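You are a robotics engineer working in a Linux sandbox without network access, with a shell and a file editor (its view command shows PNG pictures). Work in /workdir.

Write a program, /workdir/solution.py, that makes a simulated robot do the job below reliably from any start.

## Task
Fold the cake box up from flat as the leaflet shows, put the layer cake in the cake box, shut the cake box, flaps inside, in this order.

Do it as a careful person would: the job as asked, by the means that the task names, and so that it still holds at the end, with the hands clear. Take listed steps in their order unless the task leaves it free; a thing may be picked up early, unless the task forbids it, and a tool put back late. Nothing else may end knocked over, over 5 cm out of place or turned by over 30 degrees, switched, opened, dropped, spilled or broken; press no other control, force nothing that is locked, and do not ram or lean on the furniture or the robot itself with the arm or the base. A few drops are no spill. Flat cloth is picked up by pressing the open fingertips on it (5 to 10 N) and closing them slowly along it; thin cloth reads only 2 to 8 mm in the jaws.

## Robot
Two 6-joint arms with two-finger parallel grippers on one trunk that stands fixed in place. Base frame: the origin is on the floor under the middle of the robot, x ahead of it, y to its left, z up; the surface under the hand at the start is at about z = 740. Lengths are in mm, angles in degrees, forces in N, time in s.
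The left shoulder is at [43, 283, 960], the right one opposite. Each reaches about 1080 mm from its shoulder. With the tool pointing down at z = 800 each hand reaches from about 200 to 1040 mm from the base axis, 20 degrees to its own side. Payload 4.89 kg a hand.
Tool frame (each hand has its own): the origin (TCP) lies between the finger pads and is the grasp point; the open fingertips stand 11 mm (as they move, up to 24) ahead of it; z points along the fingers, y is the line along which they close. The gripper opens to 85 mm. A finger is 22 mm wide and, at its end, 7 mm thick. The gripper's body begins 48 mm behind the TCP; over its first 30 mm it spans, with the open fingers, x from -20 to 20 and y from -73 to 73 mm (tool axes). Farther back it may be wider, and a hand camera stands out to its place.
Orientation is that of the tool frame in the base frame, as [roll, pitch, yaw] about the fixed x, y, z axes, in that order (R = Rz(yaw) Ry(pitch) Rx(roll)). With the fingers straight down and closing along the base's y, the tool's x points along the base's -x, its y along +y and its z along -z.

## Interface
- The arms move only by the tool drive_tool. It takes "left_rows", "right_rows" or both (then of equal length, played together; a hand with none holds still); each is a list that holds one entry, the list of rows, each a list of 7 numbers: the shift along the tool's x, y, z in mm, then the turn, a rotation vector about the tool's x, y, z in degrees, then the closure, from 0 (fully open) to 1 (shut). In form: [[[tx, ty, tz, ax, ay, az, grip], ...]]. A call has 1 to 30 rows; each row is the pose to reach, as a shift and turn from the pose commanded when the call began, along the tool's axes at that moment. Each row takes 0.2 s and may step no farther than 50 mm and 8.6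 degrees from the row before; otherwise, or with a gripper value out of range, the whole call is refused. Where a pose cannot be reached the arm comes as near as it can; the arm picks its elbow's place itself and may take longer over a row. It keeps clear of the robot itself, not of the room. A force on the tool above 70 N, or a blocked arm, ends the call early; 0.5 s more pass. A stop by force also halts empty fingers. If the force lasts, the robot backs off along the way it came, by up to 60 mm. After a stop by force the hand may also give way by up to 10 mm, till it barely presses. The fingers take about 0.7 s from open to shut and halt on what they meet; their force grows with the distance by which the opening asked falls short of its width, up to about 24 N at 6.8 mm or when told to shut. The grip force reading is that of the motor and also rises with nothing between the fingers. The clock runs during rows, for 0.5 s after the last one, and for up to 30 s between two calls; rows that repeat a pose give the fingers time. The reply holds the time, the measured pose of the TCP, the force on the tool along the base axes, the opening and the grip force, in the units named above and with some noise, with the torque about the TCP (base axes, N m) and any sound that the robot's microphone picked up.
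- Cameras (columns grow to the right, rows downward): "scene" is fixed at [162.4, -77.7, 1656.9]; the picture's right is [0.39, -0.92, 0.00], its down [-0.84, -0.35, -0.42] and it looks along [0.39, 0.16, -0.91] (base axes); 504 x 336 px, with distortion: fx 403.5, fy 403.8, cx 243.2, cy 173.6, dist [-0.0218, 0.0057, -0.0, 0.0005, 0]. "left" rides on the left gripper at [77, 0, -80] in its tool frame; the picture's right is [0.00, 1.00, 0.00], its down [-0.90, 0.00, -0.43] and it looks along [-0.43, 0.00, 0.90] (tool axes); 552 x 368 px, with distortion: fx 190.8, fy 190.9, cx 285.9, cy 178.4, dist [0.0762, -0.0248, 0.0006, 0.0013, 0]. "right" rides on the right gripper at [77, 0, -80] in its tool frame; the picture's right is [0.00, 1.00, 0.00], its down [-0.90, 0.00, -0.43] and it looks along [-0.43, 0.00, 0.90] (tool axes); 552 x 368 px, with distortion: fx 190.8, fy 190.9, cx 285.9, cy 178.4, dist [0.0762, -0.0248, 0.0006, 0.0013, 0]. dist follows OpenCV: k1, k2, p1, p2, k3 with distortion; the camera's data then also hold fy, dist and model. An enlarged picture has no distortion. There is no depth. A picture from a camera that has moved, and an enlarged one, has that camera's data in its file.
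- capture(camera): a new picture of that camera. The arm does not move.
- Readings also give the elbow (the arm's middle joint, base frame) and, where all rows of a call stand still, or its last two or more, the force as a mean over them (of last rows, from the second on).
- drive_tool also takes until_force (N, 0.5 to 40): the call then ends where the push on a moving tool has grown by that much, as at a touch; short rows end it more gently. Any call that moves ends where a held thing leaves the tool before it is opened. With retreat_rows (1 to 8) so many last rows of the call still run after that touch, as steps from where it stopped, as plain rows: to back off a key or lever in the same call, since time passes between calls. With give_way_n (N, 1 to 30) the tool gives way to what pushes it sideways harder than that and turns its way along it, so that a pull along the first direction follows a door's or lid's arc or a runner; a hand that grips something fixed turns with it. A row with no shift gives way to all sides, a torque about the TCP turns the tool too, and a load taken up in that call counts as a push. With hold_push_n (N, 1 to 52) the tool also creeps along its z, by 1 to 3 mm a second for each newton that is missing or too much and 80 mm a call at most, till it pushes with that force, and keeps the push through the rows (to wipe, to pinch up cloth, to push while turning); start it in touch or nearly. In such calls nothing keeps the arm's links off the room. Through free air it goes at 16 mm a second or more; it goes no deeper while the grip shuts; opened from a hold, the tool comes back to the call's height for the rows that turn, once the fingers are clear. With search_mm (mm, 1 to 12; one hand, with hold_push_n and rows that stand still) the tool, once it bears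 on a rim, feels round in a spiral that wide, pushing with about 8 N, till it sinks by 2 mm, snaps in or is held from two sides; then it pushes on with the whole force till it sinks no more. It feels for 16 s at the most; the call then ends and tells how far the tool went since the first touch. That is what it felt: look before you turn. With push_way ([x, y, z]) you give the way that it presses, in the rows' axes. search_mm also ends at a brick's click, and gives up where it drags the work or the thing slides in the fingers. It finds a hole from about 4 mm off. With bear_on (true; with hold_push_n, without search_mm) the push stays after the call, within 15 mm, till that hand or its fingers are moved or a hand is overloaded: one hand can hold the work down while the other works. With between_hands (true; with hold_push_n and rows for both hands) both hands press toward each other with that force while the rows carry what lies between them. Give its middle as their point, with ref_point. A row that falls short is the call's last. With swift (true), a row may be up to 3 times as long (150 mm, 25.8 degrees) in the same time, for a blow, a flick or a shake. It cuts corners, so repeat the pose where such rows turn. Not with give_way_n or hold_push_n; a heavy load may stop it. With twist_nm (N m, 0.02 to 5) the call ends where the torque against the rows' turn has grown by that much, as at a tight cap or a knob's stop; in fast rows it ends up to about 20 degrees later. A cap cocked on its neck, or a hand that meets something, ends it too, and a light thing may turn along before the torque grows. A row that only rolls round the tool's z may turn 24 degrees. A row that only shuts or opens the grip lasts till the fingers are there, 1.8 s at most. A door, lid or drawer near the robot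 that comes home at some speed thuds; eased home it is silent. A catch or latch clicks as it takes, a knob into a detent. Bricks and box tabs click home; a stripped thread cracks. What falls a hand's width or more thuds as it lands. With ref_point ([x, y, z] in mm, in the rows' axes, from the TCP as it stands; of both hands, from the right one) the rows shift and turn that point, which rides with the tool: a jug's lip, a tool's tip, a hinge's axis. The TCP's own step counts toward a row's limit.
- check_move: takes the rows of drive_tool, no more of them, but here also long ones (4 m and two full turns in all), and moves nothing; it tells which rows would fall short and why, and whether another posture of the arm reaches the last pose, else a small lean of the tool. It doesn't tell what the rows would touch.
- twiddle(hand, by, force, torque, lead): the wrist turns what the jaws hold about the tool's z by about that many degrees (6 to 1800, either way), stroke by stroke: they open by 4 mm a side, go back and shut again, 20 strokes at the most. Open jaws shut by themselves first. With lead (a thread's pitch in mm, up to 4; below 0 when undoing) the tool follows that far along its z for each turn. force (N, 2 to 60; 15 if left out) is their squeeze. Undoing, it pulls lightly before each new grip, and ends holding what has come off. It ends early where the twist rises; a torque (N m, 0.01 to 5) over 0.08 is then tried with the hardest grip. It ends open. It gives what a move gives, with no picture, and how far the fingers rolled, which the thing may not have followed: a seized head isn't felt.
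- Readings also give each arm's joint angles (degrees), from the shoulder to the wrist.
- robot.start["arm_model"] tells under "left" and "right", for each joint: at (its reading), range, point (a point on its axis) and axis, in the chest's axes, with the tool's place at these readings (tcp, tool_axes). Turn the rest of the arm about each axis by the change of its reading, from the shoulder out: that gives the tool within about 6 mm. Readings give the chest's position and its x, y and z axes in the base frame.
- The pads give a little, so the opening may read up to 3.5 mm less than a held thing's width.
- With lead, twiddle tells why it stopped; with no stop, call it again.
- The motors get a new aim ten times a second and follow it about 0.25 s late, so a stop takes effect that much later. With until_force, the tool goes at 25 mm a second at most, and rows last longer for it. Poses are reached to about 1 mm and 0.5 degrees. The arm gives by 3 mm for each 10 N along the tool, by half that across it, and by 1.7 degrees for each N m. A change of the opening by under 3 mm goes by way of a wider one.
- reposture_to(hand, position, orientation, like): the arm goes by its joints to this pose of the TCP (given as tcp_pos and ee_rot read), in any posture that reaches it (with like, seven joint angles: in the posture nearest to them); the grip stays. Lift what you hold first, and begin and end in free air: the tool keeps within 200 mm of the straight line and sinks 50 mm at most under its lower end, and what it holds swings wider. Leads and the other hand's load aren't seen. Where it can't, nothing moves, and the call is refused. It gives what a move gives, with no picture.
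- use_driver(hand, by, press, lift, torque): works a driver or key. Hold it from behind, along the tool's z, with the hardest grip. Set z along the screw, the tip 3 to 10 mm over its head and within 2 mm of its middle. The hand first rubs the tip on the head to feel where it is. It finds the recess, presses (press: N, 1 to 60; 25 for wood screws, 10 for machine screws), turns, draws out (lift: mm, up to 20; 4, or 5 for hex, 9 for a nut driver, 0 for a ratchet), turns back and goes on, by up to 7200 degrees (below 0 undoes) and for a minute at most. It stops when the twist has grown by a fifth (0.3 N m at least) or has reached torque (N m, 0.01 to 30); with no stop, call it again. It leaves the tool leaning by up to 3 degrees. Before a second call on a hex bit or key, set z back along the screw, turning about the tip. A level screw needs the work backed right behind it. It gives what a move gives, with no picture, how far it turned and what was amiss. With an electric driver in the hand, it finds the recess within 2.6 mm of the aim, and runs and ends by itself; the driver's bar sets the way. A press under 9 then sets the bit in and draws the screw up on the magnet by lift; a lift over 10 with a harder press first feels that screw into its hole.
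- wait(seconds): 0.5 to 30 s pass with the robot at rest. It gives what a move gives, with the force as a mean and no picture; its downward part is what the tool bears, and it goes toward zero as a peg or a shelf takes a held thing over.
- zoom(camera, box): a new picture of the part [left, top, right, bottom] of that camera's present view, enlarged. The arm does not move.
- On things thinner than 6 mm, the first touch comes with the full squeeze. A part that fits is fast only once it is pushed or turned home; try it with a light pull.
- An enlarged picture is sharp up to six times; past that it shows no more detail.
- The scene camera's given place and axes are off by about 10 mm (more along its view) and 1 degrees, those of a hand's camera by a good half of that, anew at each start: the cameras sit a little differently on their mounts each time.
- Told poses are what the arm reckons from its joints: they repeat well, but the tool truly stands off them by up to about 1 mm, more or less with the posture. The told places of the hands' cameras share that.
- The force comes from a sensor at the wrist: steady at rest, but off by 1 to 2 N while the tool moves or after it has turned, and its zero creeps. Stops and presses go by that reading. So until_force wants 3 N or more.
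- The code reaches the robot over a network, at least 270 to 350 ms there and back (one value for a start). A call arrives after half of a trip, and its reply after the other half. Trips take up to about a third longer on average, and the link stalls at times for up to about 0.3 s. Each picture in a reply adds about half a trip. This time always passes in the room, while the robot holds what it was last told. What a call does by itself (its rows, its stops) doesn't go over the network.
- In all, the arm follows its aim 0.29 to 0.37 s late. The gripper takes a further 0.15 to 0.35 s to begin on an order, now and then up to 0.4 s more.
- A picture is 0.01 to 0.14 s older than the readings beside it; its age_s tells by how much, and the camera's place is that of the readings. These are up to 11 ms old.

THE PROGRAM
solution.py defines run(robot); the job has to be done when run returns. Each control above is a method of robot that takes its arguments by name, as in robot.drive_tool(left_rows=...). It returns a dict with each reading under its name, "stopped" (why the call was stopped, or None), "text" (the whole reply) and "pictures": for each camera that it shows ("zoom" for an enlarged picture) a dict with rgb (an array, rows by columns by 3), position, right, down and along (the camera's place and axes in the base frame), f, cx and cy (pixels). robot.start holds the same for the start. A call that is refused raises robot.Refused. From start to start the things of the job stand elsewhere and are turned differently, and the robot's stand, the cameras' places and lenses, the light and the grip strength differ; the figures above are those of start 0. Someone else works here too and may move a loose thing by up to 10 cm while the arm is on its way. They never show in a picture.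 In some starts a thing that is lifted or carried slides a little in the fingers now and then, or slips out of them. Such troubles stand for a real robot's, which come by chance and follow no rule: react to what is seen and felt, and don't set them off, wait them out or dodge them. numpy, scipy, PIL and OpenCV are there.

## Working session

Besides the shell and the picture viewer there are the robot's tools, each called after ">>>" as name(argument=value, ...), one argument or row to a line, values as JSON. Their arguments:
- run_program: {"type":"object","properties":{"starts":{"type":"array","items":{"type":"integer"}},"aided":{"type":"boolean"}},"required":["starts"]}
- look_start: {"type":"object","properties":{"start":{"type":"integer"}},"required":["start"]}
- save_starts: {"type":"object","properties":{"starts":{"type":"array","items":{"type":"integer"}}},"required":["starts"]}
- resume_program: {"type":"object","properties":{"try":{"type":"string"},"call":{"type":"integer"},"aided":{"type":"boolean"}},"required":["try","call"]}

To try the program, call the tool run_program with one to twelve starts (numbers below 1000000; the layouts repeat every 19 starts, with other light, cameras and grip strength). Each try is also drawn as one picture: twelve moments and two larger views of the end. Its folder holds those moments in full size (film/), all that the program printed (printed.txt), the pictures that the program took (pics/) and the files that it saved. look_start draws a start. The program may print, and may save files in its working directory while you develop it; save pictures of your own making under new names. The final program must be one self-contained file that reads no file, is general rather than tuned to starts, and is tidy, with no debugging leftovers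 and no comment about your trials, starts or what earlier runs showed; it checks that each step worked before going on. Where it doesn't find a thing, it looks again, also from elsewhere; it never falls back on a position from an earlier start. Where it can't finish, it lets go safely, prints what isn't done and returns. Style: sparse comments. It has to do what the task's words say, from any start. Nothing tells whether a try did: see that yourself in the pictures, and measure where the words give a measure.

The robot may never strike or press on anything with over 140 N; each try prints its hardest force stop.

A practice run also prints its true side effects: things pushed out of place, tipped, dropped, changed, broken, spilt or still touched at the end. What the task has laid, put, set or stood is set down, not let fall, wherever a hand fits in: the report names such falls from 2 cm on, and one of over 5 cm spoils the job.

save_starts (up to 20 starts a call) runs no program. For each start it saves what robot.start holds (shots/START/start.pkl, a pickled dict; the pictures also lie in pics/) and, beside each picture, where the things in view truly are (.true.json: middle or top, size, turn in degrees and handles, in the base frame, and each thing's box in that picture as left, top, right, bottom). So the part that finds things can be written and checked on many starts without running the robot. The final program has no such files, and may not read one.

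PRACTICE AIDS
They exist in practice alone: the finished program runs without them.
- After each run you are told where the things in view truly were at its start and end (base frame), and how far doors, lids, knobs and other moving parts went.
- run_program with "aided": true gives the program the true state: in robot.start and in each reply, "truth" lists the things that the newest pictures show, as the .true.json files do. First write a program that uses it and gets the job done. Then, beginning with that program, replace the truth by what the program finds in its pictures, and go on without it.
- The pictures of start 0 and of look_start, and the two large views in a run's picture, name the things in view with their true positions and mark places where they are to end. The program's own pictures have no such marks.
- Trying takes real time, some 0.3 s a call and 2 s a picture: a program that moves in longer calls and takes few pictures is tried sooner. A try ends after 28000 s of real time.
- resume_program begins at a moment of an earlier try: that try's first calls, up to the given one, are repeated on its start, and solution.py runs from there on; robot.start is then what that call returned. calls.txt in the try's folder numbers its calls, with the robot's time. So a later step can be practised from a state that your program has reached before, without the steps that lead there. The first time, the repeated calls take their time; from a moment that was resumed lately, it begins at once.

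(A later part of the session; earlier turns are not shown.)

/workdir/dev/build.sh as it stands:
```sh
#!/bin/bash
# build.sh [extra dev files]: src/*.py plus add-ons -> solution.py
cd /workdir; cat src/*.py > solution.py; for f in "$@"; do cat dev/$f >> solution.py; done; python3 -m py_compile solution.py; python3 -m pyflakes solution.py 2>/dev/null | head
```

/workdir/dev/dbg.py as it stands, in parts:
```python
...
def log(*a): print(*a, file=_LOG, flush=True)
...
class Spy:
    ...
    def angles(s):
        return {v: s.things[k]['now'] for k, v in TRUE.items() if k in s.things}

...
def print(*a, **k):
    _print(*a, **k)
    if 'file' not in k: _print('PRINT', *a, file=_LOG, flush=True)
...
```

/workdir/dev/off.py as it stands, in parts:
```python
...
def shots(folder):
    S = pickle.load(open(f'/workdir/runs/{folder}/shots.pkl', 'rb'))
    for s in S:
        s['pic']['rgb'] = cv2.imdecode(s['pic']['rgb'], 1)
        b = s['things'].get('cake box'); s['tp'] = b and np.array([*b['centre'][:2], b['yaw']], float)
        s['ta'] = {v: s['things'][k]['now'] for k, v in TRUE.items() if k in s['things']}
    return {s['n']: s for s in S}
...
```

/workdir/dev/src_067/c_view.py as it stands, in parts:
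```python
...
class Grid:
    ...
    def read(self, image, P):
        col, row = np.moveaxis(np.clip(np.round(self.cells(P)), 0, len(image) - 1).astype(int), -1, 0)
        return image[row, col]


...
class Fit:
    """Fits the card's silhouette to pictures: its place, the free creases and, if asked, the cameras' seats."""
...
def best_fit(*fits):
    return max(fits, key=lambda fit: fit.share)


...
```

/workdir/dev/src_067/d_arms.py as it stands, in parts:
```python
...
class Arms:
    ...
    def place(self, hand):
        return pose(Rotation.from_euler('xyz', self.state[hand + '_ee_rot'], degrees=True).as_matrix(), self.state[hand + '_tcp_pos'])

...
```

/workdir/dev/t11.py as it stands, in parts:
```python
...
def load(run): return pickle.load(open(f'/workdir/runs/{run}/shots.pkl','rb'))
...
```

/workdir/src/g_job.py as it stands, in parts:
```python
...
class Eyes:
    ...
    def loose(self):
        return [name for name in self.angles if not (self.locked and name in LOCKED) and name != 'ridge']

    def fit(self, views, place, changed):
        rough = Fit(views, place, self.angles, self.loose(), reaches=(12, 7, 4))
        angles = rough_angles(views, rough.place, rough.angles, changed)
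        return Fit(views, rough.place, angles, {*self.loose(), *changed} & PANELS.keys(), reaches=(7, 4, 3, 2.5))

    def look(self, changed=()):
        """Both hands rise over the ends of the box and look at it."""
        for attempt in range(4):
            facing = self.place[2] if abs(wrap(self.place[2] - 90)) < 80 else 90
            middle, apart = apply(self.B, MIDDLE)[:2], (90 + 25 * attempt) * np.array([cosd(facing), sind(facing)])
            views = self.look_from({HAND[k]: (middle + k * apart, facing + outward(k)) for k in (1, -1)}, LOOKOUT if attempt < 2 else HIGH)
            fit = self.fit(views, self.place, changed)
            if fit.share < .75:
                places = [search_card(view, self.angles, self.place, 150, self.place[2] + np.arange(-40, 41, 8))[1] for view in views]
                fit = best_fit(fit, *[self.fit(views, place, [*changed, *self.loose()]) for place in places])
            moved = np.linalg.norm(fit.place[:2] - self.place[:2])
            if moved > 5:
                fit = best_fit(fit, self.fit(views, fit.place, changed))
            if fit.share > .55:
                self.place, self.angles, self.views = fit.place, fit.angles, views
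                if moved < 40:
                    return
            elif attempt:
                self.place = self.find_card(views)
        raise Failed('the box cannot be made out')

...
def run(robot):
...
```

```bash
cd /workdir; cp -r src dev/src_070; python3 - <<'E'
def sub(p,*pairs):
    s=open(p).read()
    for a,b in pairs:
        assert s.count(a)==1,(p,a); s=s.replace(a,b)
    open(p,'w').write(s)
sub('src/g_job.py',
("""    def fit(self, views, place, changed):
        rough = Fit(views, place, self.angles, self.loose(), reaches=(12, 7, 4))
""","""    def fit(self, views, place, changed, angles=None):
        rough = Fit(views, place, angles or self.angles, self.loose(), reaches=(12, 7, 4))
"""),
("""            fit = self.fit(views, self.place, changed)
            if fit.share < .75:
""","""            fit = self.fit(views, self.place, changed)
            if fit.share < .85:
                fit = best_fit(fit, self.fit(views, self.place, changed, fit.angles))
            if fit.share < .75:
"""))
E
cat > dev/t15.py <<'E'
# replays the saved looks with two versions of the source
import sys,pickle,cv2,glob,os,numpy as np
from multiprocessing import Pool
def mod(d):
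    g={}; exec(''.join(open(f).read() for f in sorted(glob.glob(d+'/*.py'))),g); return g
A,B=mod('/workdir/dev/src_070'),mod('/workdir/src')
TRUE = {'right side': ('side', 1), 'left side': ('side', -1), 'right front ear': ('ear', 1), 'left front ear': ('ear', -1), 'front wall': 'front', 'inner wall': 'inner','back wall': 'back', 'lid': 'lid', 'right lid wing': ('wing', 1), 'left lid wing': ('wing', -1), 'lid flap': 'flap'}
LID=['back','lid','flap',*A['WINGS']]
CH={'folding up a side':A['SIDES'],'folding up the sides':A['SIDES'],'folding the ears in':A['EARS'],'creasing the inner wall':['inner'],'raising the front wall':['front'],'locking the front wall':['front'],"creasing the lid's wings":A['WINGS'],"creasing the lid's flap":['flap'],'putting the cake in':[],'creasing the lid':LID[:2],'raising the back wall':LID[:2],'tucking the flaps in':LID,'pushing the lid home':LID}
def one(run):
    cv2.setNumThreads(1)
    S={s['n']:s for s in pickle.load(open(run+'/shots.pkl','rb'))}; out=[]
    for line in open(run+'/log.txt'):
        if not line.startswith('  look #'): continue
        n=int(line.split()[1][1:]); sh=float(line.split(' sh')[1][:4])
        if sh>.88 or n-1 not in S: continue
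        st=pickle.load(open(f'{run}/state_{n}.pkl','rb')); s=S[n]; res=[]
        for g in (A,B):
            views=[g['View']({**t['pic'],'rgb':cv2.imdecode(t['pic']['rgb'],1)},t['camera'],t['seat']) for t in (S[n-1],S[n])]
            e=g['Eyes'].__new__(g['Eyes']); e.angles=dict(s['angles']); e.locked=st['locked']; e.place=s['place']; e.look_from=lambda *a: views
            e.look(CH[s['doing']]); T=s['things']; b=T['cake box']
            err={v:e.angles.get(v,0)-T[k]['now'] for k,v in TRUE.items() if k in T}; w=max(err,key=lambda k:abs(err[k]))
            res.append(f"{np.linalg.norm(e.place[:2]-b['centre'][:2]):.1f}mm {w}:{err[w]:.0f}")
        out.append(f"{run[-12:]} #{n} {s['doing'][:22]:22} sh{sh} | {res[0]} | {res[1]}"+('  <<<' if res[0]!=res[1] else ''))
    return out
with Pool(8) as p:
    for o in p.map(one,sorted(glob.glob('/workdir/runs/070_*')+glob.glob('/workdir/runs/06[36]_*'))):
        for l in o: print(l)
E
nproc; OMP_NUM_THREADS=1 timeout 550 python3 dev/t15.py > /tmp/t15.txt 2>&1; wc -l /tmp/t15.txt; grep '<<<\|Error' /tmp/t15.txt; cut -c18-42 /tmp/t15.txt | sort | uniq -c | sort -rn | head
```

```text
2
46 /tmp/t15.txt
63_start1145 #119 raising the front wall sh0.81 | 1.9mm ('ear', -1):10 | 1.9mm ('ear', -1):12  <<<
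/063_start48 #124 raising the front wall sh0.81 | 1.4mm front:15 | 1.9mm front:-5  <<<
/063_start52 #120 raising the front wall sh0.77 | 0.4mm front:-6 | 0.5mm front:-7  <<<
/066_start58 #154 raising the front wall sh0.84 | 0.8mm front:-6 | 1.0mm front:-9  <<<
/066_start68 #156 raising the front wall sh0.84 | 2.4mm ('ear', -1):10 | 2.4mm ('ear', -1):11  <<<
70_start1172 #257 creasing the lid       sh0.76 | 9.6mm lid:19 | 1.0mm inner:-7  <<<
     25  raising the front wall s
      8 folding up the sides   sh
      2 folding the ears in    sh
      2  tucking the flaps in   s
      2  putting the cake in    s
      2  pushing the lid home   s
      2  folding the ears in    s
      1  locking the front wall s
      1  creasing the lid's fla s
      1  creasing the lid       s
```

```bash
cd /workdir; dev/build.sh dbg.py; timeout 400 python3 dev/fake.py 19 2>&1 | tail -4 | cut -c1-120; dev/build.sh; cp solution.py dev/solution_071.py; wc -l solution.py; grep -c 'development add-on' solution.py; sed -n '/    def look(self/,/def glance/p;/    def achieve/,/def settle_at/p' solution.py
```

```text
PRINT The box is folded up and shut, with the cake in it.
before wait 
end #250 t437 
 10.439646005630493
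1336 solution.py
0
    def look(self, changed=()):
        """Both hands rise over the ends of the box and look at it."""
        for attempt in range(4):
            facing = self.place[2] if abs(wrap(self.place[2] - 90)) < 80 else 90
            middle, apart = apply(self.B, MIDDLE)[:2], (90 + 25 * attempt) * np.array([cosd(facing), sind(facing)])
            views = self.look_from({HAND[k]: (middle + k * apart, facing + outward(k)) for k in (1, -1)}, LOOKOUT if attempt < 2 else HIGH)
            fit = self.fit(views, self.place, changed)
            if fit.share < .85:
                fit = best_fit(fit, self.fit(views, self.place, changed, fit.angles))
            if fit.share < .75:
                places = [search_card(view, self.angles, self.place, 150, self.place[2] + np.arange(-40, 41, 8))[1] for view in views]
                fit = best_fit(fit, *[self.fit(views, place, [*changed, *self.loose()]) for place in places])
            moved = np.linalg.norm(fit.place[:2] - self.place[:2])
            if moved > 5:
                fit = best_fit(fit, self.fit(views, fit.place, changed))
            if fit.share > .55:
                self.place, self.angles, self.views = fit.place, fit.angles, views
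                if moved < 40:
                    return
            elif attempt:
                self.place = self.find_card(views)
        raise Failed('the box cannot be made out')

    def glance(self, *hands):
    def achieve(self, what, done, action, creases=(), stage=None):
        """Acts and looks till the step is seen to be done."""
        self.doing = what
        for _ in range(5):
            if done():
                return
            try:
                if stage and self.room.lack(self.B, stage)[0] > max(self.lack, 0) + 5:
                    self.settle_at(stage)
                action()
            except Failed as trouble:
                print(f'{what}: {trouble}')
                if stage and isinstance(trouble, OutOfReach):
                    self.room.refused.append(self.B)
                    self.lack = 0
                self.let_go()
            self.look(creases)
        if not done():
            raise Failed('it did not work in five attempts')

    def settle_at(self, stage):
```

>>> run_program(
  starts=[2280,2281,2282,2283,2285,2287,2288,2289,2291,2292,2293,2295],
  aided=false,
)

```text
start 2280: the program ran to its end; ended at 589 s after 324 calls; force stops 0; side effects: none; picture: runs/071_start2280/film.png
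truly, at the start (base frame, mm): cake box middle [437.0, 150.0, 741.0], turned -40.0 degrees; layer cake middle [497.0, -134.0, 767.0], turned -42.0 degrees; cake box inside top [437.0, 151.0, 742.0], turned -40.0 degrees; cake box lid flap middle [566.0, 304.0, 741.0], turned to 0.0 degrees (shut 90.0, open 0.0); cake box lid middle [525.0, 256.0, 741.0], turned to 0.0 degrees (shut 90.0, open 0.0); cake box right lid wing middle [606.0, 192.0, 741.0], turned to 0.0 degrees (shut 90.0, open 0.0); box leaflet middle [782.0, 163.0, 873.0], turned -97.0 degrees; cake box back wall middle [482.0, 204.0, 741.0], turned to 0.0 degrees (shut 90.0, open 0.0); cake box left lid wing middle [449.0, 324.0, 741.0], turned to 0.0 degrees (shut 90.0, open 0.0); cake box right side middle [522.0, 78.0, 741.0], turned to -0.0 degrees (shut 90.0, open 0.0); cake board middle [497.0, -134.0, 746.0], turned -46.0 degrees; cake box left side middle [351.0, 223.0, 741.0], turned to -0.0 degrees (shut 90.0, open 0.0); cake box front wall middle [391.0, 96.0, 741.0], turned to -0.0 degrees (shut 90.0, open 0.0); cake box right front ear middle [474.0, 22.0, 741.0], turned to -0.0 degrees (shut 90.0, open 0.0); cake box wall top middle [376.0, 78.0, 741.0], turned to -0.0 degrees (shut 90.0, open 0.0); cake box left front ear middle [303.0, 166.0, 741.0], turned to -0.0 degrees (shut 90.0, open 0.0)
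truly, at the end (base frame, mm): cake box inside top [501.0, 137.0, 742.0], turned 110.0 degrees; cake box lid middle [500.0, 137.0, 783.0], turned to 89.0 degrees (shut 90.0, open 0.0); cake box left lid wing middle [533.0, 55.0, 768.0], turned to 87.3 degrees (shut 90.0, open 0.0); cake box right lid wing middle [472.0, 221.0, 768.0], turned to 87.3 degrees (shut 90.0, open 0.0); cake box left side middle [534.0, 52.0, 762.0], turned to 88.9 degrees (shut 90.0, open 0.0); cake box right side middle [471.0, 224.0, 762.0], turned to 88.9 degrees (shut 90.0, open 0.0); cake box wall top middle [547.0, 154.0, 783.0], turned to 85.9 degrees (shut 90.0, open 0.0); cake box back wall middle [456.0, 121.0, 762.0], turned to 91.2 degrees (shut 90.0, open 0.0); cake box inner wall middle [544.0, 153.0, 763.0], turned to 93.0 degrees (shut 90.0, open 0.0); cake box front wall middle [549.0, 155.0, 762.0], turned to 89.3 degrees (shut 90.0, open 0.0); cake board middle [497.0, -134.0, 746.0], turned -46.0 degrees; box leaflet middle [782.0, 163.0, 873.0], turned -97.0 degrees
truly, parts that move: cake box lid flap turns from 90 (shut) to 0 (open) degrees: 0 at the start, -0.1 to 153.1 on the way, 91.4 at the end; cake box lid turns from 90 (shut) to 0 (open) degrees: 0 at the start, 0 to 96.3 on the way, 89 at the end; cake box right lid wing turns from 90 (shut) to 0 (open) degrees: 0 at the start, 0 to 95.6 on the way, 87.3 at the end; cake box back wall turns from 90 (shut) to 0 (open) degrees: 0 at the start, -0.9 to 92.1 on the way, 91.2 at the end; cake box left lid wing turns from 90 (shut) to 0 (open) degrees: 0 at the start, 0 to 100 on the way, 87.3 at the end; cake box right side turns from 90 (shut) to 0 (open) degrees: -0 at the start, -0 to 154.3 on the way, 88.9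 at the end; cake box left side turns from 90 (shut) to 0 (open) degrees: -0 at the start, -0.1 to 155.8 on the way, 88.9 at the end; cake box front wall turns from 90 (shut) to 0 (open) degrees: -0 at the start, -0.1 to 91.5 on the way, 89.3 at the end
locking the front wall: the inner wall jammed on the ears
The box is folded up and shut, with the cake in it.

start 2281: the program ran to its end; ended at 543 s after 288 calls; force stops 0; side effects: none; picture: runs/071_start2281/film.png
truly, at the start (base frame, mm): cake box middle [358.0, 244.0, 741.0], turned -68.0 degrees; layer cake middle [419.0, -29.0, 767.0], turned 81.0 degrees; cake box inside top [359.0, 244.0, 742.0], turned -68.0 degrees; cake board middle [419.0, -29.0, 746.0], turned 77.0 degrees; cake box left lid wing middle [448.0, 392.0, 741.0], turned to 0.0 degrees (shut 90.0, open 0.0); cake box right lid wing middle [527.0, 203.0, 741.0], turned to 0.0 degrees (shut 90.0, open 0.0); cake box right side middle [400.0, 140.0, 741.0], turned to -0.0 degrees (shut 90.0, open 0.0); box leaflet middle [719.0, 265.0, 873.0], turned -78.0 degrees; cake box lid flap middle [543.0, 321.0, 741.0], turned to 0.0 degrees (shut 90.0, open 0.0); cake box right front ear middle [332.0, 112.0, 741.0], turned to -0.0 degrees (shut 90.0, open 0.0); cake box lid middle [485.0, 296.0, 741.0], turned to 0.0 degrees (shut 90.0, open 0.0); cake box back wall middle [423.0, 271.0, 741.0], turned to 0.0 degrees (shut 90.0, open 0.0); cake box left side middle [315.0, 348.0, 741.0], turned to -0.0 degrees (shut 90.0, open 0.0)
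truly, at the end (base frame, mm): cake box inside top [485.0, 181.0, 742.0], turned 81.0 degrees; cake box lid middle [484.0, 181.0, 784.0], turned to 87.6 degrees (shut 90.0, open 0.0); cake box right lid wing middle [500.0, 268.0, 769.0], turned to 87.2 degrees (shut 90.0, open 0.0); cake box left lid wing middle [474.0, 93.0, 769.0], turned to 87.2 degrees (shut 90.0, open 0.0); cake box right side middle [500.0, 271.0, 762.0], turned to 88.9 degrees (shut 90.0, open 0.0); cake box left side middle [473.0, 90.0, 762.0], turned to 88.9 degrees (shut 90.0, open 0.0); cake box wall top middle [534.0, 173.0, 783.0], turned to 85.0 degrees (shut 90.0, open 0.0); cake box back wall middle [438.0, 188.0, 762.0], turned to 91.3 degrees (shut 90.0, open 0.0); cake box front wall middle [536.0, 173.0, 762.0], turned to 89.3 degrees (shut 90.0, open 0.0); cake board middle [419.0, -29.0, 746.0], turned 77.0 degrees; box leaflet middle [719.0, 265.0, 873.0], turned -78.0 degrees
truly, parts that move: cake box left lid wing turns from 90 (shut) to 0 (open) degrees: 0 at the start, 0 to 101.2 on the way, 87.2 at the end; cake box right lid wing turns from 90 (shut) to 0 (open) degrees: 0 at the start, 0 to 96.2 on the way, 87.2 at the end; cake box right side turns from 90 (shut) to 0 (open) degrees: -0 at the start, -0 to 155 on the way, 88.9 at the end; cake box lid flap turns from 90 (shut) to 0 (open) degrees: 0 at the start, 0 to 152.8 on the way, 92.7 at the end; cake box right front ear turns from 90 (shut) to 0 (open) degrees: -0 at the start, -43.5 to 143.8 on the way, 89.5 at the end; cake box lid turns from 90 (shut) to 0 (open) degrees: 0 at the start, 0 to 98.3 on the way, 87.6 at the end; cake box back wall turns from 90 (shut) to 0 (open) degrees: 0 at the start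, -0.7 to 92.1 on the way, 91.3 at the end; cake box left side turns from 90 (shut) to 0 (open) degrees: -0 at the start, -0 to 155.5 on the way, 88.9 at the end
The box is folded up and shut, with the cake in it.

start 2282: the program ran to its end; ended at 595 s after 317 calls; force stops 0; side effects: none; picture: runs/071_start2282/film.png
truly, at the start (base frame, mm): cake box middle [461.0, 197.0, 741.0], turned -32.0 degrees; layer cake middle [469.0, -185.0, 767.0], turned -112.0 degrees; cake box inside top [461.0, 198.0, 742.0], turned -32.0 degrees; cake box lid flap middle [566.0, 368.0, 741.0], turned to 0.0 degrees (shut 90.0, open 0.0); cake box lid middle [533.0, 315.0, 741.0], turned to 0.0 degrees (shut 90.0, open 0.0); cake box right lid wing middle [622.0, 263.0, 741.0], turned to 0.0 degrees (shut 90.0, open 0.0); box leaflet middle [752.0, 175.0, 873.0], turned -88.0 degrees; cake box left lid wing middle [447.0, 371.0, 741.0], turned to 0.0 degrees (shut 90.0, open 0.0); cake box back wall middle [498.0, 258.0, 741.0], turned to 0.0 degrees (shut 90.0, open 0.0); cake board middle [469.0, -185.0, 746.0], turned -116.0 degrees; cake box right side middle [556.0, 139.0, 741.0], turned to -0.0 degrees (shut 90.0, open 0.0); cake box left side middle [365.0, 256.0, 741.0], turned to -0.0 degrees (shut 90.0, open 0.0); cake box front wall middle [423.0, 137.0, 741.0], turned to -0.0 degrees (shut 90.0, open 0.0); cake box right front ear middle [517.0, 76.0, 741.0], turned to -0.0 degrees (shut 90.0, open 0.0); cake box wall top middle [411.0, 117.0, 741.0], turned to -0.0 degrees (shut 90.0, open 0.0); cake box left front ear middle [326.0, 193.0, 741.0], turned to -0.0 degrees (shut 90.0, open 0.0)
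truly, at the end (base frame, mm): cake box inside top [480.0, 106.0, 742.0], turned 117.0 degrees; cake box lid middle [479.0, 106.0, 783.0], turned to 88.2 degrees (shut 90.0, open 0.0); cake box right lid wing middle [442.0, 186.0, 768.0], turned to 87.3 degrees (shut 90.0, open 0.0); cake box left lid wing middle [522.0, 28.0, 768.0], turned to 87.4 degrees (shut 90.0, open 0.0); cake box right side middle [440.0, 188.0, 762.0], turned to 89.3 degrees (shut 90.0, open 0.0); cake box left side middle [523.0, 26.0, 762.0], turned to 89.3 degrees (shut 90.0, open 0.0); cake box wall top middle [524.0, 128.0, 783.0], turned to 92.3 degrees (shut 90.0, open 0.0); cake box back wall middle [437.0, 85.0, 762.0], turned to 91.2 degrees (shut 90.0, open 0.0); cake box front wall middle [526.0, 129.0, 762.0], turned to 89.3 degrees (shut 90.0, open 0.0); cake board middle [469.0, -185.0, 746.0], turned -116.0 degrees; box leaflet middle [752.0, 175.0, 873.0], turned -88.0 degrees
truly, parts that move: cake box lid flap turns from 90 (shut) to 0 (open) degrees: 0 at the start, 0 to 153 on the way, 92.2 at the end; cake box lid turns from 90 (shut) to 0 (open) degrees: 0 at the start, 0 to 104.8 on the way, 88.2 at the end; cake box right lid wing turns from 90 (shut) to 0 (open) degrees: 0 at the start, 0 to 97.2 on the way, 87.3 at the end; cake box left lid wing turns from 90 (shut) to 0 (open) degrees: 0 at the start, 0 to 102.9 on the way, 87.4 at the end; cake box back wall turns from 90 (shut) to 0 (open) degrees: 0 at the start, -2 to 91.5 on the way, 91.2 at the end; cake box right side turns from 90 (shut) to 0 (open) degrees: -0 at the start, -0 to 154.6 on the way, 89.3 at the end; cake box left side turns from 90 (shut) to 0 (open) degrees: -0 at the start, -0 to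 156 on the way, 89.3 at the end; cake box front wall turns from 90 (shut) to 0 (open) degrees: -0 at the start, -0.2 to 90.6 on the way, 89.3 at the end
The box is folded up and shut, with the cake in it.

start 2283: the program ran to its end; ended at 493 s after 272 calls; force stops 0; side effects: none; picture: runs/071_start2283/film.png
truly, at the start (base frame, mm): cake box middle [410.0, 207.0, 741.0], turned -73.0 degrees; layer cake middle [479.0, -180.0, 767.0], turned 59.0 degrees; cake box inside top [411.0, 207.0, 742.0], turned -73.0 degrees; cake box left lid wing middle [514.0, 346.0, 741.0], turned to 0.0 degrees (shut 90.0, open 0.0); cake box lid middle [541.0, 247.0, 741.0], turned to 0.0 degrees (shut 90.0, open 0.0); cake box lid flap middle [602.0, 266.0, 741.0], turned to 0.0 degrees (shut 90.0, open 0.0); cake board middle [479.0, -180.0, 746.0], turned 55.0 degrees; cake box back wall middle [477.0, 228.0, 741.0], turned to 0.0 degrees (shut 90.0, open 0.0); box leaflet middle [778.0, 289.0, 873.0], turned -77.0 degrees; cake box right lid wing middle [574.0, 150.0, 741.0], turned to 0.0 degrees (shut 90.0, open 0.0); cake box left side middle [377.0, 314.0, 741.0], turned to -0.0 degrees (shut 90.0, open 0.0); cake box right side middle [443.0, 100.0, 741.0], turned to -0.0 degrees (shut 90.0, open 0.0); cake box front wall middle [342.0, 186.0, 741.0], turned to -0.0 degrees (shut 90.0, open 0.0); cake box left front ear middle [306.0, 292.0, 741.0], turned to -0.0 degrees (shut 90.0, open 0.0); cake box wall top middle [320.0, 179.0, 741.0], turned to -0.0 degrees (shut 90.0, open 0.0); cake box right front ear middle [371.0, 78.0, 741.0], turned to -0.0 degrees (shut 90.0, open 0.0)
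truly, at the end (base frame, mm): cake box inside top [528.0, 112.0, 742.0], turned 94.0 degrees; cake box lid middle [527.0, 112.0, 786.0], turned to 85.1 degrees (shut 90.0, open 0.0); cake box left lid wing middle [536.0, 24.0, 771.0], turned to 87.2 degrees (shut 90.0, open 0.0); cake box right lid wing middle [525.0, 201.0, 771.0], turned to 87.2 degrees (shut 90.0, open 0.0); cake box left side middle [535.0, 21.0, 762.0], turned to 89.1 degrees (shut 90.0, open 0.0); cake box right side middle [524.0, 204.0, 762.0], turned to 89.1 degrees (shut 90.0, open 0.0); cake box wall top middle [577.0, 115.0, 783.0], turned to 88.9 degrees (shut 90.0, open 0.0); cake box back wall middle [481.0, 109.0, 762.0], turned to 91.5 degrees (shut 90.0, open 0.0); cake board middle [479.0, -180.0, 746.0], turned 55.0 degrees; box leaflet middle [778.0, 289.0, 873.0], turned -77.0 degrees
truly, parts that move: cake box left lid wing turns from 90 (shut) to 0 (open) degrees: 0 at the start, 0 to 99.8 on the way, 87.2 at the end; cake box lid turns from 90 (shut) to 0 (open) degrees: 0 at the start, 0 to 95.7 on the way, 85.1 at the end; cake box lid flap turns from 90 (shut) to 0 (open) degrees: 0 at the start, 0 to 155.5 on the way, 94.9 at the end; cake box back wall turns from 90 (shut) to 0 (open) degrees: 0 at the start, -0.7 to 92.1 on the way, 91.5 at the end; cake box right lid wing turns from 90 (shut) to 0 (open) degrees: 0 at the start, 0 to 98.8 on the way, 87.2 at the end; cake box left side turns from 90 (shut) to 0 (open) degrees: -0 at the start, -0 to 156 on the way, 89.1 at the end; cake box right side turns from 90 (shut) to 0 (open) degrees: -0 at the start, -0 to 155.3 on the way, 89.1 at the end; cake box front wall turns from 90 (shut) to 0 (open) degrees: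 -0 at the start, -0.1 to 90.6 on the way, 89.3 at the end
The box is folded up and shut, with the cake in it.

start 2285: the program ran to its end; ended at 581 s after 307 calls; force stops 0; side effects: none; picture: runs/071_start2285/film.png
truly, at the start (base frame, mm): cake box middle [430.0, 112.0, 741.0], turned -49.0 degrees; layer cake middle [423.0, -150.0, 767.0], turned -45.0 degrees; cake box inside top [431.0, 113.0, 742.0], turned -49.0 degrees; cake board middle [423.0, -150.0, 746.0], turned -49.0 degrees; cake box right front ear middle [447.0, -21.0, 741.0], turned to -0.0 degrees (shut 90.0, open 0.0); cake box right side middle [503.0, 28.0, 741.0], turned to -0.0 degrees (shut 90.0, open 0.0); box leaflet middle [774.0, 17.0, 873.0], turned -100.0 degrees; cake box lid flap middle [581.0, 244.0, 741.0], turned to 0.0 degrees (shut 90.0, open 0.0); cake box inner wall middle [342.0, 35.0, 741.0], turned to -0.0 degrees (shut 90.0, open 0.0); cake box wall top middle [359.0, 50.0, 741.0], turned to -0.0 degrees (shut 90.0, open 0.0); cake box front wall middle [376.0, 66.0, 741.0], turned to -0.0 degrees (shut 90.0, open 0.0); cake box lid middle [533.0, 203.0, 741.0], turned to 0.0 degrees (shut 90.0, open 0.0); cake box left lid wing middle [468.0, 282.0, 741.0], turned to 0.0 degrees (shut 90.0, open 0.0); cake box right lid wing middle [603.0, 127.0, 741.0], turned to 0.0 degrees (shut 90.0, open 0.0); cake box back wall middle [483.0, 159.0, 741.0], turned to 0.0 degrees (shut 90.0, open 0.0)
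truly, at the end (base frame, mm): cake box inside top [556.0, 280.0, 742.0], turned 95.0 degrees; cake box lid middle [554.0, 279.0, 783.0], turned to 88.8 degrees (shut 90.0, open 0.0); cake box right lid wing middle [549.0, 368.0, 768.0], turned to 87.3 degrees (shut 90.0, open 0.0); cake box left lid wing middle [564.0, 192.0, 768.0], turned to 87.3 degrees (shut 90.0, open 0.0); cake box right side middle [549.0, 371.0, 762.0], turned to 89.0 degrees (shut 90.0, open 0.0); cake box left side middle [565.0, 189.0, 762.0], turned to 89.0 degrees (shut 90.0, open 0.0); cake box wall top middle [604.0, 284.0, 783.0], turned to 87.8 degrees (shut 90.0, open 0.0); cake box back wall middle [508.0, 275.0, 762.0], turned to 91.2 degrees (shut 90.0, open 0.0); cake box inner wall middle [601.0, 283.0, 762.0], turned to 91.2 degrees (shut 90.0, open 0.0); cake box front wall middle [606.0, 284.0, 762.0], turned to 89.3 degrees (shut 90.0, open 0.0); box leaflet middle [774.0, 17.0, 873.0], turned -100.0 degrees
truly, parts that move: cake box right front ear turns from 90 (shut) to 0 (open) degrees: -0 at the start, -46.9 to 142.9 on the way, 89.5 at the end; cake box right side turns from 90 (shut) to 0 (open) degrees: -0 at the start, -0 to 156.1 on the way, 89 at the end; cake box lid flap turns from 90 (shut) to 0 (open) degrees: 0 at the start, 0 to 153 on the way, 91.7 at the end; cake box inner wall turns from 90 (shut) to 0 (open) degrees: -0 at the start, -0 to 149 on the way, 91.2 at the end; cake box wall top turns from 90 (shut) to 0 (open) degrees: -0 at the start, -0 to 90 on the way, 87.8 at the end; cake box front wall turns from 90 (shut) to 0 (open) degrees: -0 at the start, -0.1 to 90.6 on the way, 89.3 at the end; cake box lid turns from 90 (shut) to 0 (open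) degrees: 0 at the start, 0 to 99.5 on the way, 88.8 at the end; cake box left lid wing turns from 90 (shut) to 0 (open) degrees: 0 at the start, 0 to 102.5 on the way, 87.3 at the end
The box is folded up and shut, with the cake in it.

start 2287: the program ran to its end; ended at 602 s after 308 calls; force stops 0; side effects: none; picture: runs/071_start2287/film.png
truly, at the start (base frame, mm): cake box middle [406.0, 194.0, 741.0], turned -108.0 degrees; layer cake middle [422.0, -131.0, 767.0], turned 176.0 degrees; cake box inside top [407.0, 193.0, 742.0], turned -108.0 degrees; cake box left side middle [441.0, 300.0, 741.0], turned to -0.0 degrees (shut 90.0, open 0.0); box leaflet middle [730.0, 160.0, 873.0], turned -90.0 degrees; cake box left lid wing middle [572.0, 247.0, 741.0], turned to 0.0 degrees (shut 90.0, open 0.0); cake box left front ear middle [371.0, 323.0, 741.0], turned to -0.0 degrees (shut 90.0, open 0.0); cake board middle [422.0, -131.0, 746.0], turned 172.0 degrees; cake box right lid wing middle [507.0, 52.0, 741.0], turned to 0.0 degrees (shut 90.0, open 0.0); cake box lid flap middle [597.0, 131.0, 741.0], turned to 0.0 degrees (shut 90.0, open 0.0); cake box back wall middle [473.0, 172.0, 741.0], turned to 0.0 degrees (shut 90.0, open 0.0); cake box lid middle [537.0, 151.0, 741.0], turned to 0.0 degrees (shut 90.0, open 0.0); cake box front wall middle [339.0, 216.0, 741.0], turned to -0.0 degrees (shut 90.0, open 0.0); cake box wall top middle [317.0, 223.0, 741.0], turned to -0.0 degrees (shut 90.0, open 0.0); cake box inner wall middle [295.0, 230.0, 741.0], turned to -0.0 degrees (shut 90.0, open 0.0)
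truly, at the end (base frame, mm): cake box inside top [456.0, 113.0, 742.0], turned 83.0 degrees; cake box lid middle [455.0, 113.0, 783.0], turned to 88.2 degrees (shut 90.0, open 0.0); cake box right lid wing middle [469.0, 200.0, 768.0], turned to 87.3 degrees (shut 90.0, open 0.0); cake box left lid wing middle [446.0, 25.0, 768.0], turned to 87.3 degrees (shut 90.0, open 0.0); cake box right side middle [469.0, 203.0, 762.0], turned to 89.0 degrees (shut 90.0, open 0.0); cake box left side middle [445.0, 22.0, 762.0], turned to 89.0 degrees (shut 90.0, open 0.0); cake box wall top middle [504.0, 106.0, 783.0], turned to 87.3 degrees (shut 90.0, open 0.0); cake box back wall middle [408.0, 119.0, 762.0], turned to 91.2 degrees (shut 90.0, open 0.0); cake box front wall middle [507.0, 106.0, 762.0], turned to 89.3 degrees (shut 90.0, open 0.0); cake board middle [422.0, -131.0, 746.0], turned 172.0 degrees; box leaflet middle [730.0, 160.0, 873.0], turned -90.0 degrees
truly, parts that move: cake box left side turns from 90 (shut) to 0 (open) degrees: -0 at the start, -0 to 157 on the way, 89 at the end; cake box left lid wing turns from 90 (shut) to 0 (open) degrees: 0 at the start, 0 to 100 on the way, 87.3 at the end; cake box left front ear turns from 90 (shut) to 0 (open) degrees: -0 at the start, -50.2 to 141.4 on the way, 89.5 at the end; cake box right lid wing turns from 90 (shut) to 0 (open) degrees: 0 at the start, 0 to 99.1 on the way, 87.3 at the end; cake box lid flap turns from 90 (shut) to 0 (open) degrees: 0 at the start, 0 to 153.5 on the way, 92.2 at the end; cake box back wall turns from 90 (shut) to 0 (open) degrees: 0 at the start, -1.4 to 92.1 on the way, 91.2 at the end; cake box lid turns from 90 (shut) to 0 (open) degrees: 0 at the start,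 -0.1 to 94 on the way, 88.2 at the end; cake box front wall turns from 90 (shut) to 0 (open) degrees: -0 at the start, -0.2 to 90.6 on the way, 89.3 at the end
The box is folded up and shut, with the cake in it.

start 2288: the program ran to its end; ended at 519 s after 273 calls; force stops 0; side effects: none; picture: runs/071_start2288/film.png
truly, at the start (base frame, mm): cake box middle [437.0, 212.0, 741.0], turned -157.0 degrees; layer cake middle [516.0, -201.0, 767.0], turned -50.0 degrees; cake box inside top [437.0, 211.0, 742.0], turned -157.0 degrees; box leaflet middle [712.0, 268.0, 873.0], turned -76.0 degrees; cake board middle [516.0, -201.0, 746.0], turned -54.0 degrees; cake box lid flap middle [515.0, 27.0, 741.0], turned to 0.0 degrees (shut 90.0, open 0.0); cake box left front ear middle [511.0, 324.0, 741.0], turned to -0.0 degrees (shut 90.0, open 0.0); cake box lid middle [490.0, 85.0, 741.0], turned to 0.0 degrees (shut 90.0, open 0.0); cake box right lid wing middle [397.0, 43.0, 741.0], turned to 0.0 degrees (shut 90.0, open 0.0); cake box left side middle [540.0, 256.0, 741.0], turned to -0.0 degrees (shut 90.0, open 0.0); cake box left lid wing middle [586.0, 123.0, 741.0], turned to 0.0 degrees (shut 90.0, open 0.0); cake box back wall middle [464.0, 147.0, 741.0], turned to 0.0 degrees (shut 90.0, open 0.0); cake box inner wall middle [392.0, 320.0, 741.0], turned to -0.0 degrees (shut 90.0, open 0.0); cake box wall top middle [400.0, 299.0, 741.0], turned to -0.0 degrees (shut 90.0, open 0.0); cake box front wall middle [410.0, 278.0, 741.0], turned to -0.0 degrees (shut 90.0, open 0.0)
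truly, at the end (base frame, mm): cake box inside top [467.0, 85.0, 742.0], turned 97.0 degrees; cake box lid middle [465.0, 85.0, 786.0], turned to 86.1 degrees (shut 90.0, open 0.0); cake box right lid wing middle [458.0, 173.0, 771.0], turned to 87.2 degrees (shut 90.0, open 0.0); cake box left lid wing middle [479.0, -2.0, 771.0], turned to 87.2 degrees (shut 90.0, open 0.0); cake box right side middle [458.0, 176.0, 762.0], turned to 89.1 degrees (shut 90.0, open 0.0); cake box left side middle [479.0, -6.0, 762.0], turned to 89.1 degrees (shut 90.0, open 0.0); cake box wall top middle [516.0, 91.0, 783.0], turned to 86.4 degrees (shut 90.0, open 0.0); cake box back wall middle [419.0, 79.0, 762.0], turned to 90.0 degrees (shut 90.0, open 0.0); cake box front wall middle [518.0, 91.0, 762.0], turned to 89.3 degrees (shut 90.0, open 0.0); cake board middle [516.0, -201.0, 746.0], turned -54.0 degrees; box leaflet middle [712.0, 268.0, 873.0], turned -76.0 degrees
truly, parts that move: cake box lid flap turns from 90 (shut) to 0 (open) degrees: 0 at the start, 0 to 154.1 on the way, 93.4 at the end; cake box left front ear turns from 90 (shut) to 0 (open) degrees: -0 at the start, -46.4 to 144.9 on the way, 89.5 at the end; cake box lid turns from 90 (shut) to 0 (open) degrees: 0 at the start, 0 to 108 on the way, 86.1 at the end; cake box right lid wing turns from 90 (shut) to 0 (open) degrees: 0 at the start, 0 to 100 on the way, 87.2 at the end; cake box left side turns from 90 (shut) to 0 (open) degrees: -0 at the start, -0 to 155.9 on the way, 89.1 at the end; cake box left lid wing turns from 90 (shut) to 0 (open) degrees: 0 at the start, 0 to 100.1 on the way, 87.2 at the end; cake box back wall turns from 90 (shut) to 0 (open) degrees: 0 at the start, -1 to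 92.1 on the way, 90 at the end; cake box inner wall turns from 90 (shut) to 0 (open) degrees: -0 at the start, -0 to 147.2 on the way, 92.6 at the end
The box is folded up and shut, with the cake in it.

start 2289: the program ran to its end; ended at 523 s after 283 calls; force stops 0; side effects: none; picture: runs/071_start2289/film.png
truly, at the start (base frame, mm): cake box middle [369.0, 84.0, 741.0], turned -12.0 degrees; layer cake middle [383.0, -264.0, 767.0], turned -54.0 degrees; cake box inside top [369.0, 85.0, 742.0], turned -12.0 degrees; box leaflet middle [659.0, 187.0, 873.0], turned -92.0 degrees; cake board middle [383.0, -264.0, 746.0], turned -58.0 degrees; cake box right front ear middle [462.0, -13.0, 741.0], turned to -0.0 degrees (shut 90.0, open 0.0); cake box inner wall middle [344.0, -31.0, 741.0], turned to -0.0 degrees (shut 90.0, open 0.0); cake box right side middle [478.0, 60.0, 741.0], turned to -0.0 degrees (shut 90.0, open 0.0); cake box wall top middle [349.0, -8.0, 741.0], turned to -0.0 degrees (shut 90.0, open 0.0); cake box right lid wing middle [499.0, 199.0, 741.0], turned to 0.0 degrees (shut 90.0, open 0.0); cake box front wall middle [354.0, 14.0, 741.0], turned to -0.0 degrees (shut 90.0, open 0.0); cake box lid flap middle [411.0, 280.0, 741.0], turned to 0.0 degrees (shut 90.0, open 0.0); cake box lid middle [398.0, 218.0, 741.0], turned to 0.0 degrees (shut 90.0, open 0.0); cake box back wall middle [384.0, 153.0, 741.0], turned to 0.0 degrees (shut 90.0, open 0.0)
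truly, at the end (base frame, mm): cake box inside top [482.0, 56.0, 742.0], turned 104.0 degrees; cake box lid middle [481.0, 56.0, 783.0], turned to 88.5 degrees (shut 90.0, open 0.0); cake box right lid wing middle [462.0, 142.0, 768.0], turned to 87.4 degrees (shut 90.0, open 0.0); cake box left lid wing middle [505.0, -29.0, 768.0], turned to 87.3 degrees (shut 90.0, open 0.0); cake box right side middle [461.0, 145.0, 762.0], turned to 89.3 degrees (shut 90.0, open 0.0); cake box left side middle [506.0, -32.0, 762.0], turned to 89.3 degrees (shut 90.0, open 0.0); cake box wall top middle [530.0, 68.0, 783.0], turned to 91.8 degrees (shut 90.0, open 0.0); cake box back wall middle [436.0, 44.0, 762.0], turned to 91.2 degrees (shut 90.0, open 0.0); cake box inner wall middle [527.0, 67.0, 762.0], turned to 87.3 degrees (shut 90.0, open 0.0); cake box front wall middle [532.0, 69.0, 762.0], turned to 89.3 degrees (shut 90.0, open 0.0); box leaflet middle [661.0, 187.0, 873.0], turned -91.0 degrees; cake board middle [383.0, -264.0, 746.0], turned -58.0 degrees
truly, parts that move: cake box right front ear turns from 90 (shut) to 0 (open) degrees: -0 at the start, -47.9 to 140.7 on the way, 89.5 at the end; cake box inner wall turns from 90 (shut) to 0 (open) degrees: -0 at the start, -0 to 146.5 on the way, 87.3 at the end; cake box right side turns from 90 (shut) to 0 (open) degrees: -0 at the start, -0 to 156.2 on the way, 89.3 at the end; cake box wall top turns from 90 (shut) to 0 (open) degrees: -0 at the start, -0 to 93.8 on the way, 91.8 at the end; cake box right lid wing turns from 90 (shut) to 0 (open) degrees: 0 at the start, 0 to 100 on the way, 87.4 at the end; cake box front wall turns from 90 (shut) to 0 (open) degrees: -0 at the start, -0.2 to 90.6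 on the way, 89.3 at the end; cake box lid flap turns from 90 (shut) to 0 (open) degrees: 0 at the start, 0 to 154.4 on the way, 91.9 at the end; cake box lid turns from 90 (shut) to 0 (open) degrees: 0 at the start, 0 to 94.5 on the way, 88.5 at the end
The box is folded up and shut, with the cake in it.

start 2291: the program ran to its end; ended at 499 s after 274 calls; force stops 0; side effects: none; picture: runs/071_start2291/film.png
truly, at the start (base frame, mm): cake box middle [410.0, 248.0, 741.0], turned -153.0 degrees; layer cake middle [470.0, -252.0, 767.0], turned -147.0 degrees; cake box inside top [411.0, 247.0, 742.0], turned -153.0 degrees; cake box left side middle [510.0, 300.0, 741.0], turned to -0.0 degrees (shut 90.0, open 0.0); cake box left front ear middle [475.0, 366.0, 741.0], turned to -0.0 degrees (shut 90.0, open 0.0); box leaflet middle [716.0, 193.0, 873.0], turned -96.0 degrees; cake box lid flap middle [503.0, 70.0, 741.0], turned to 0.0 degrees (shut 90.0, open 0.0); cake box front wall middle [377.0, 311.0, 741.0], turned to -0.0 degrees (shut 90.0, open 0.0); cake box wall top middle [367.0, 332.0, 741.0], turned to -0.0 degrees (shut 90.0, open 0.0); cake box inner wall middle [356.0, 352.0, 741.0], turned to -0.0 degrees (shut 90.0, open 0.0); cake box back wall middle [443.0, 186.0, 741.0], turned to 0.0 degrees (shut 90.0, open 0.0); cake box left lid wing middle [566.0, 171.0, 741.0], turned to 0.0 degrees (shut 90.0, open 0.0); cake box lid middle [474.0, 126.0, 741.0], turned to 0.0 degrees (shut 90.0, open 0.0); cake box right lid wing middle [384.0, 76.0, 741.0], turned to 0.0 degrees (shut 90.0, open 0.0); cake box right side middle [311.0, 197.0, 741.0], turned to -0.0 degrees (shut 90.0, open 0.0); cake box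 right front ear middle [277.0, 263.0, 741.0], turned to -0.0 degrees (shut 90.0, open 0.0)
truly, at the end (base frame, mm): cake box inside top [431.0, 88.0, 742.0], turned 107.0 degrees; cake box lid middle [430.0, 88.0, 784.0], turned to 87.7 degrees (shut 90.0, open 0.0); cake box right lid wing middle [406.0, 173.0, 769.0], turned to 87.2 degrees (shut 90.0, open 0.0); cake box left lid wing middle [459.0, 4.0, 769.0], turned to 87.2 degrees (shut 90.0, open 0.0); cake box right side middle [405.0, 175.0, 762.0], turned to 88.9 degrees (shut 90.0, open 0.0); cake box left side middle [459.0, 1.0, 762.0], turned to 88.9 degrees (shut 90.0, open 0.0); cake box wall top middle [477.0, 103.0, 783.0], turned to 85.2 degrees (shut 90.0, open 0.0); cake box back wall middle [385.0, 74.0, 762.0], turned to 91.3 degrees (shut 90.0, open 0.0); cake box inner wall middle [475.0, 102.0, 763.0], turned to 93.8 degrees (shut 90.0, open 0.0); cake box front wall middle [480.0, 103.0, 762.0], turned to 89.3 degrees (shut 90.0, open 0.0); cake board middle [470.0, -252.0, 746.0], turned -151.0 degrees; box leaflet middle [716.0, 193.0, 873.0], turned -96.0 degrees
truly, parts that move: cake box left side turns from 90 (shut) to 0 (open) degrees: -0 at the start, -0 to 156.2 on the way, 88.9 at the end; cake box left front ear turns from 90 (shut) to 0 (open) degrees: -0 at the start, -47.4 to 138.6 on the way, 89.5 at the end; cake box lid flap turns from 90 (shut) to 0 (open) degrees: 0 at the start, 0 to 152.9 on the way, 92.7 at the end; cake box front wall turns from 90 (shut) to 0 (open) degrees: -0 at the start, -0.2 to 90.6 on the way, 89.3 at the end; cake box wall top turns from 90 (shut) to 0 (open) degrees: -0 at the start, -0 to 87.3 on the way, 85.2 at the end; cake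 box inner wall turns from 90 (shut) to 0 (open) degrees: -0 at the start, -0 to 148.2 on the way, 93.8 at the end; cake box back wall turns from 90 (shut) to 0 (open) degrees: 0 at the start, -0.7 to 92.1 on the way, 91.3 at the end; cake box left lid wing turns from 90 (shut) to 0 (open) degrees: 0 at the start, 0 to 102.8 on the way, 87.2 at the end
The box is folded up and shut, with the cake in it.

start 2292: the program ran to its end; ended at 504 s after 271 calls; force stops 0; side effects: none; picture: runs/071_start2292/film.png
truly, at the start (base frame, mm): cake box middle [392.0, 143.0, 741.0], turned 102.0 degrees; layer cake middle [456.0, -172.0, 767.0], turned -87.0 degrees; cake box inside top [391.0, 143.0, 742.0], turned 102.0 degrees; cake board middle [456.0, -172.0, 746.0], turned -91.0 degrees; cake box right front ear middle [442.0, 268.0, 741.0], turned to -0.0 degrees (shut 90.0, open 0.0); cake box inner wall middle [507.0, 167.0, 741.0], turned to -0.0 degrees (shut 90.0, open 0.0); cake box right side middle [369.0, 252.0, 741.0], turned to -0.0 degrees (shut 90.0, open 0.0); cake box wall top middle [484.0, 163.0, 741.0], turned to -0.0 degrees (shut 90.0, open 0.0); box leaflet middle [732.0, 113.0, 873.0], turned -87.0 degrees; cake box front wall middle [462.0, 158.0, 741.0], turned to -0.0 degrees (shut 90.0, open 0.0); cake box left front ear middle [488.0, 49.0, 741.0], turned to -0.0 degrees (shut 90.0, open 0.0)
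truly, at the end (base frame, mm): cake box inside top [455.0, 101.0, 742.0], turned 112.0 degrees; cake box lid middle [454.0, 100.0, 784.0], turned to 87.8 degrees (shut 90.0, open 0.0); cake box right lid wing middle [423.0, 183.0, 769.0], turned to 87.3 degrees (shut 90.0, open 0.0); cake box left lid wing middle [490.0, 20.0, 769.0], turned to 87.3 degrees (shut 90.0, open 0.0); cake box right side middle [421.0, 186.0, 762.0], turned to 88.9 degrees (shut 90.0, open 0.0); cake box left side middle [491.0, 17.0, 762.0], turned to 88.9 degrees (shut 90.0, open 0.0); cake box wall top middle [500.0, 119.0, 783.0], turned to 85.8 degrees (shut 90.0, open 0.0); cake box back wall middle [411.0, 83.0, 762.0], turned to 91.3 degrees (shut 90.0, open 0.0); cake box inner wall middle [498.0, 118.0, 763.0], turned to 93.2 degrees (shut 90.0, open 0.0); cake box front wall middle [502.0, 120.0, 762.0], turned to 89.3 degrees (shut 90.0, open 0.0); cake board middle [456.0, -172.0, 746.0], turned -91.0 degrees; box leaflet middle [732.0, 113.0, 873.0], turned -87.0 degrees
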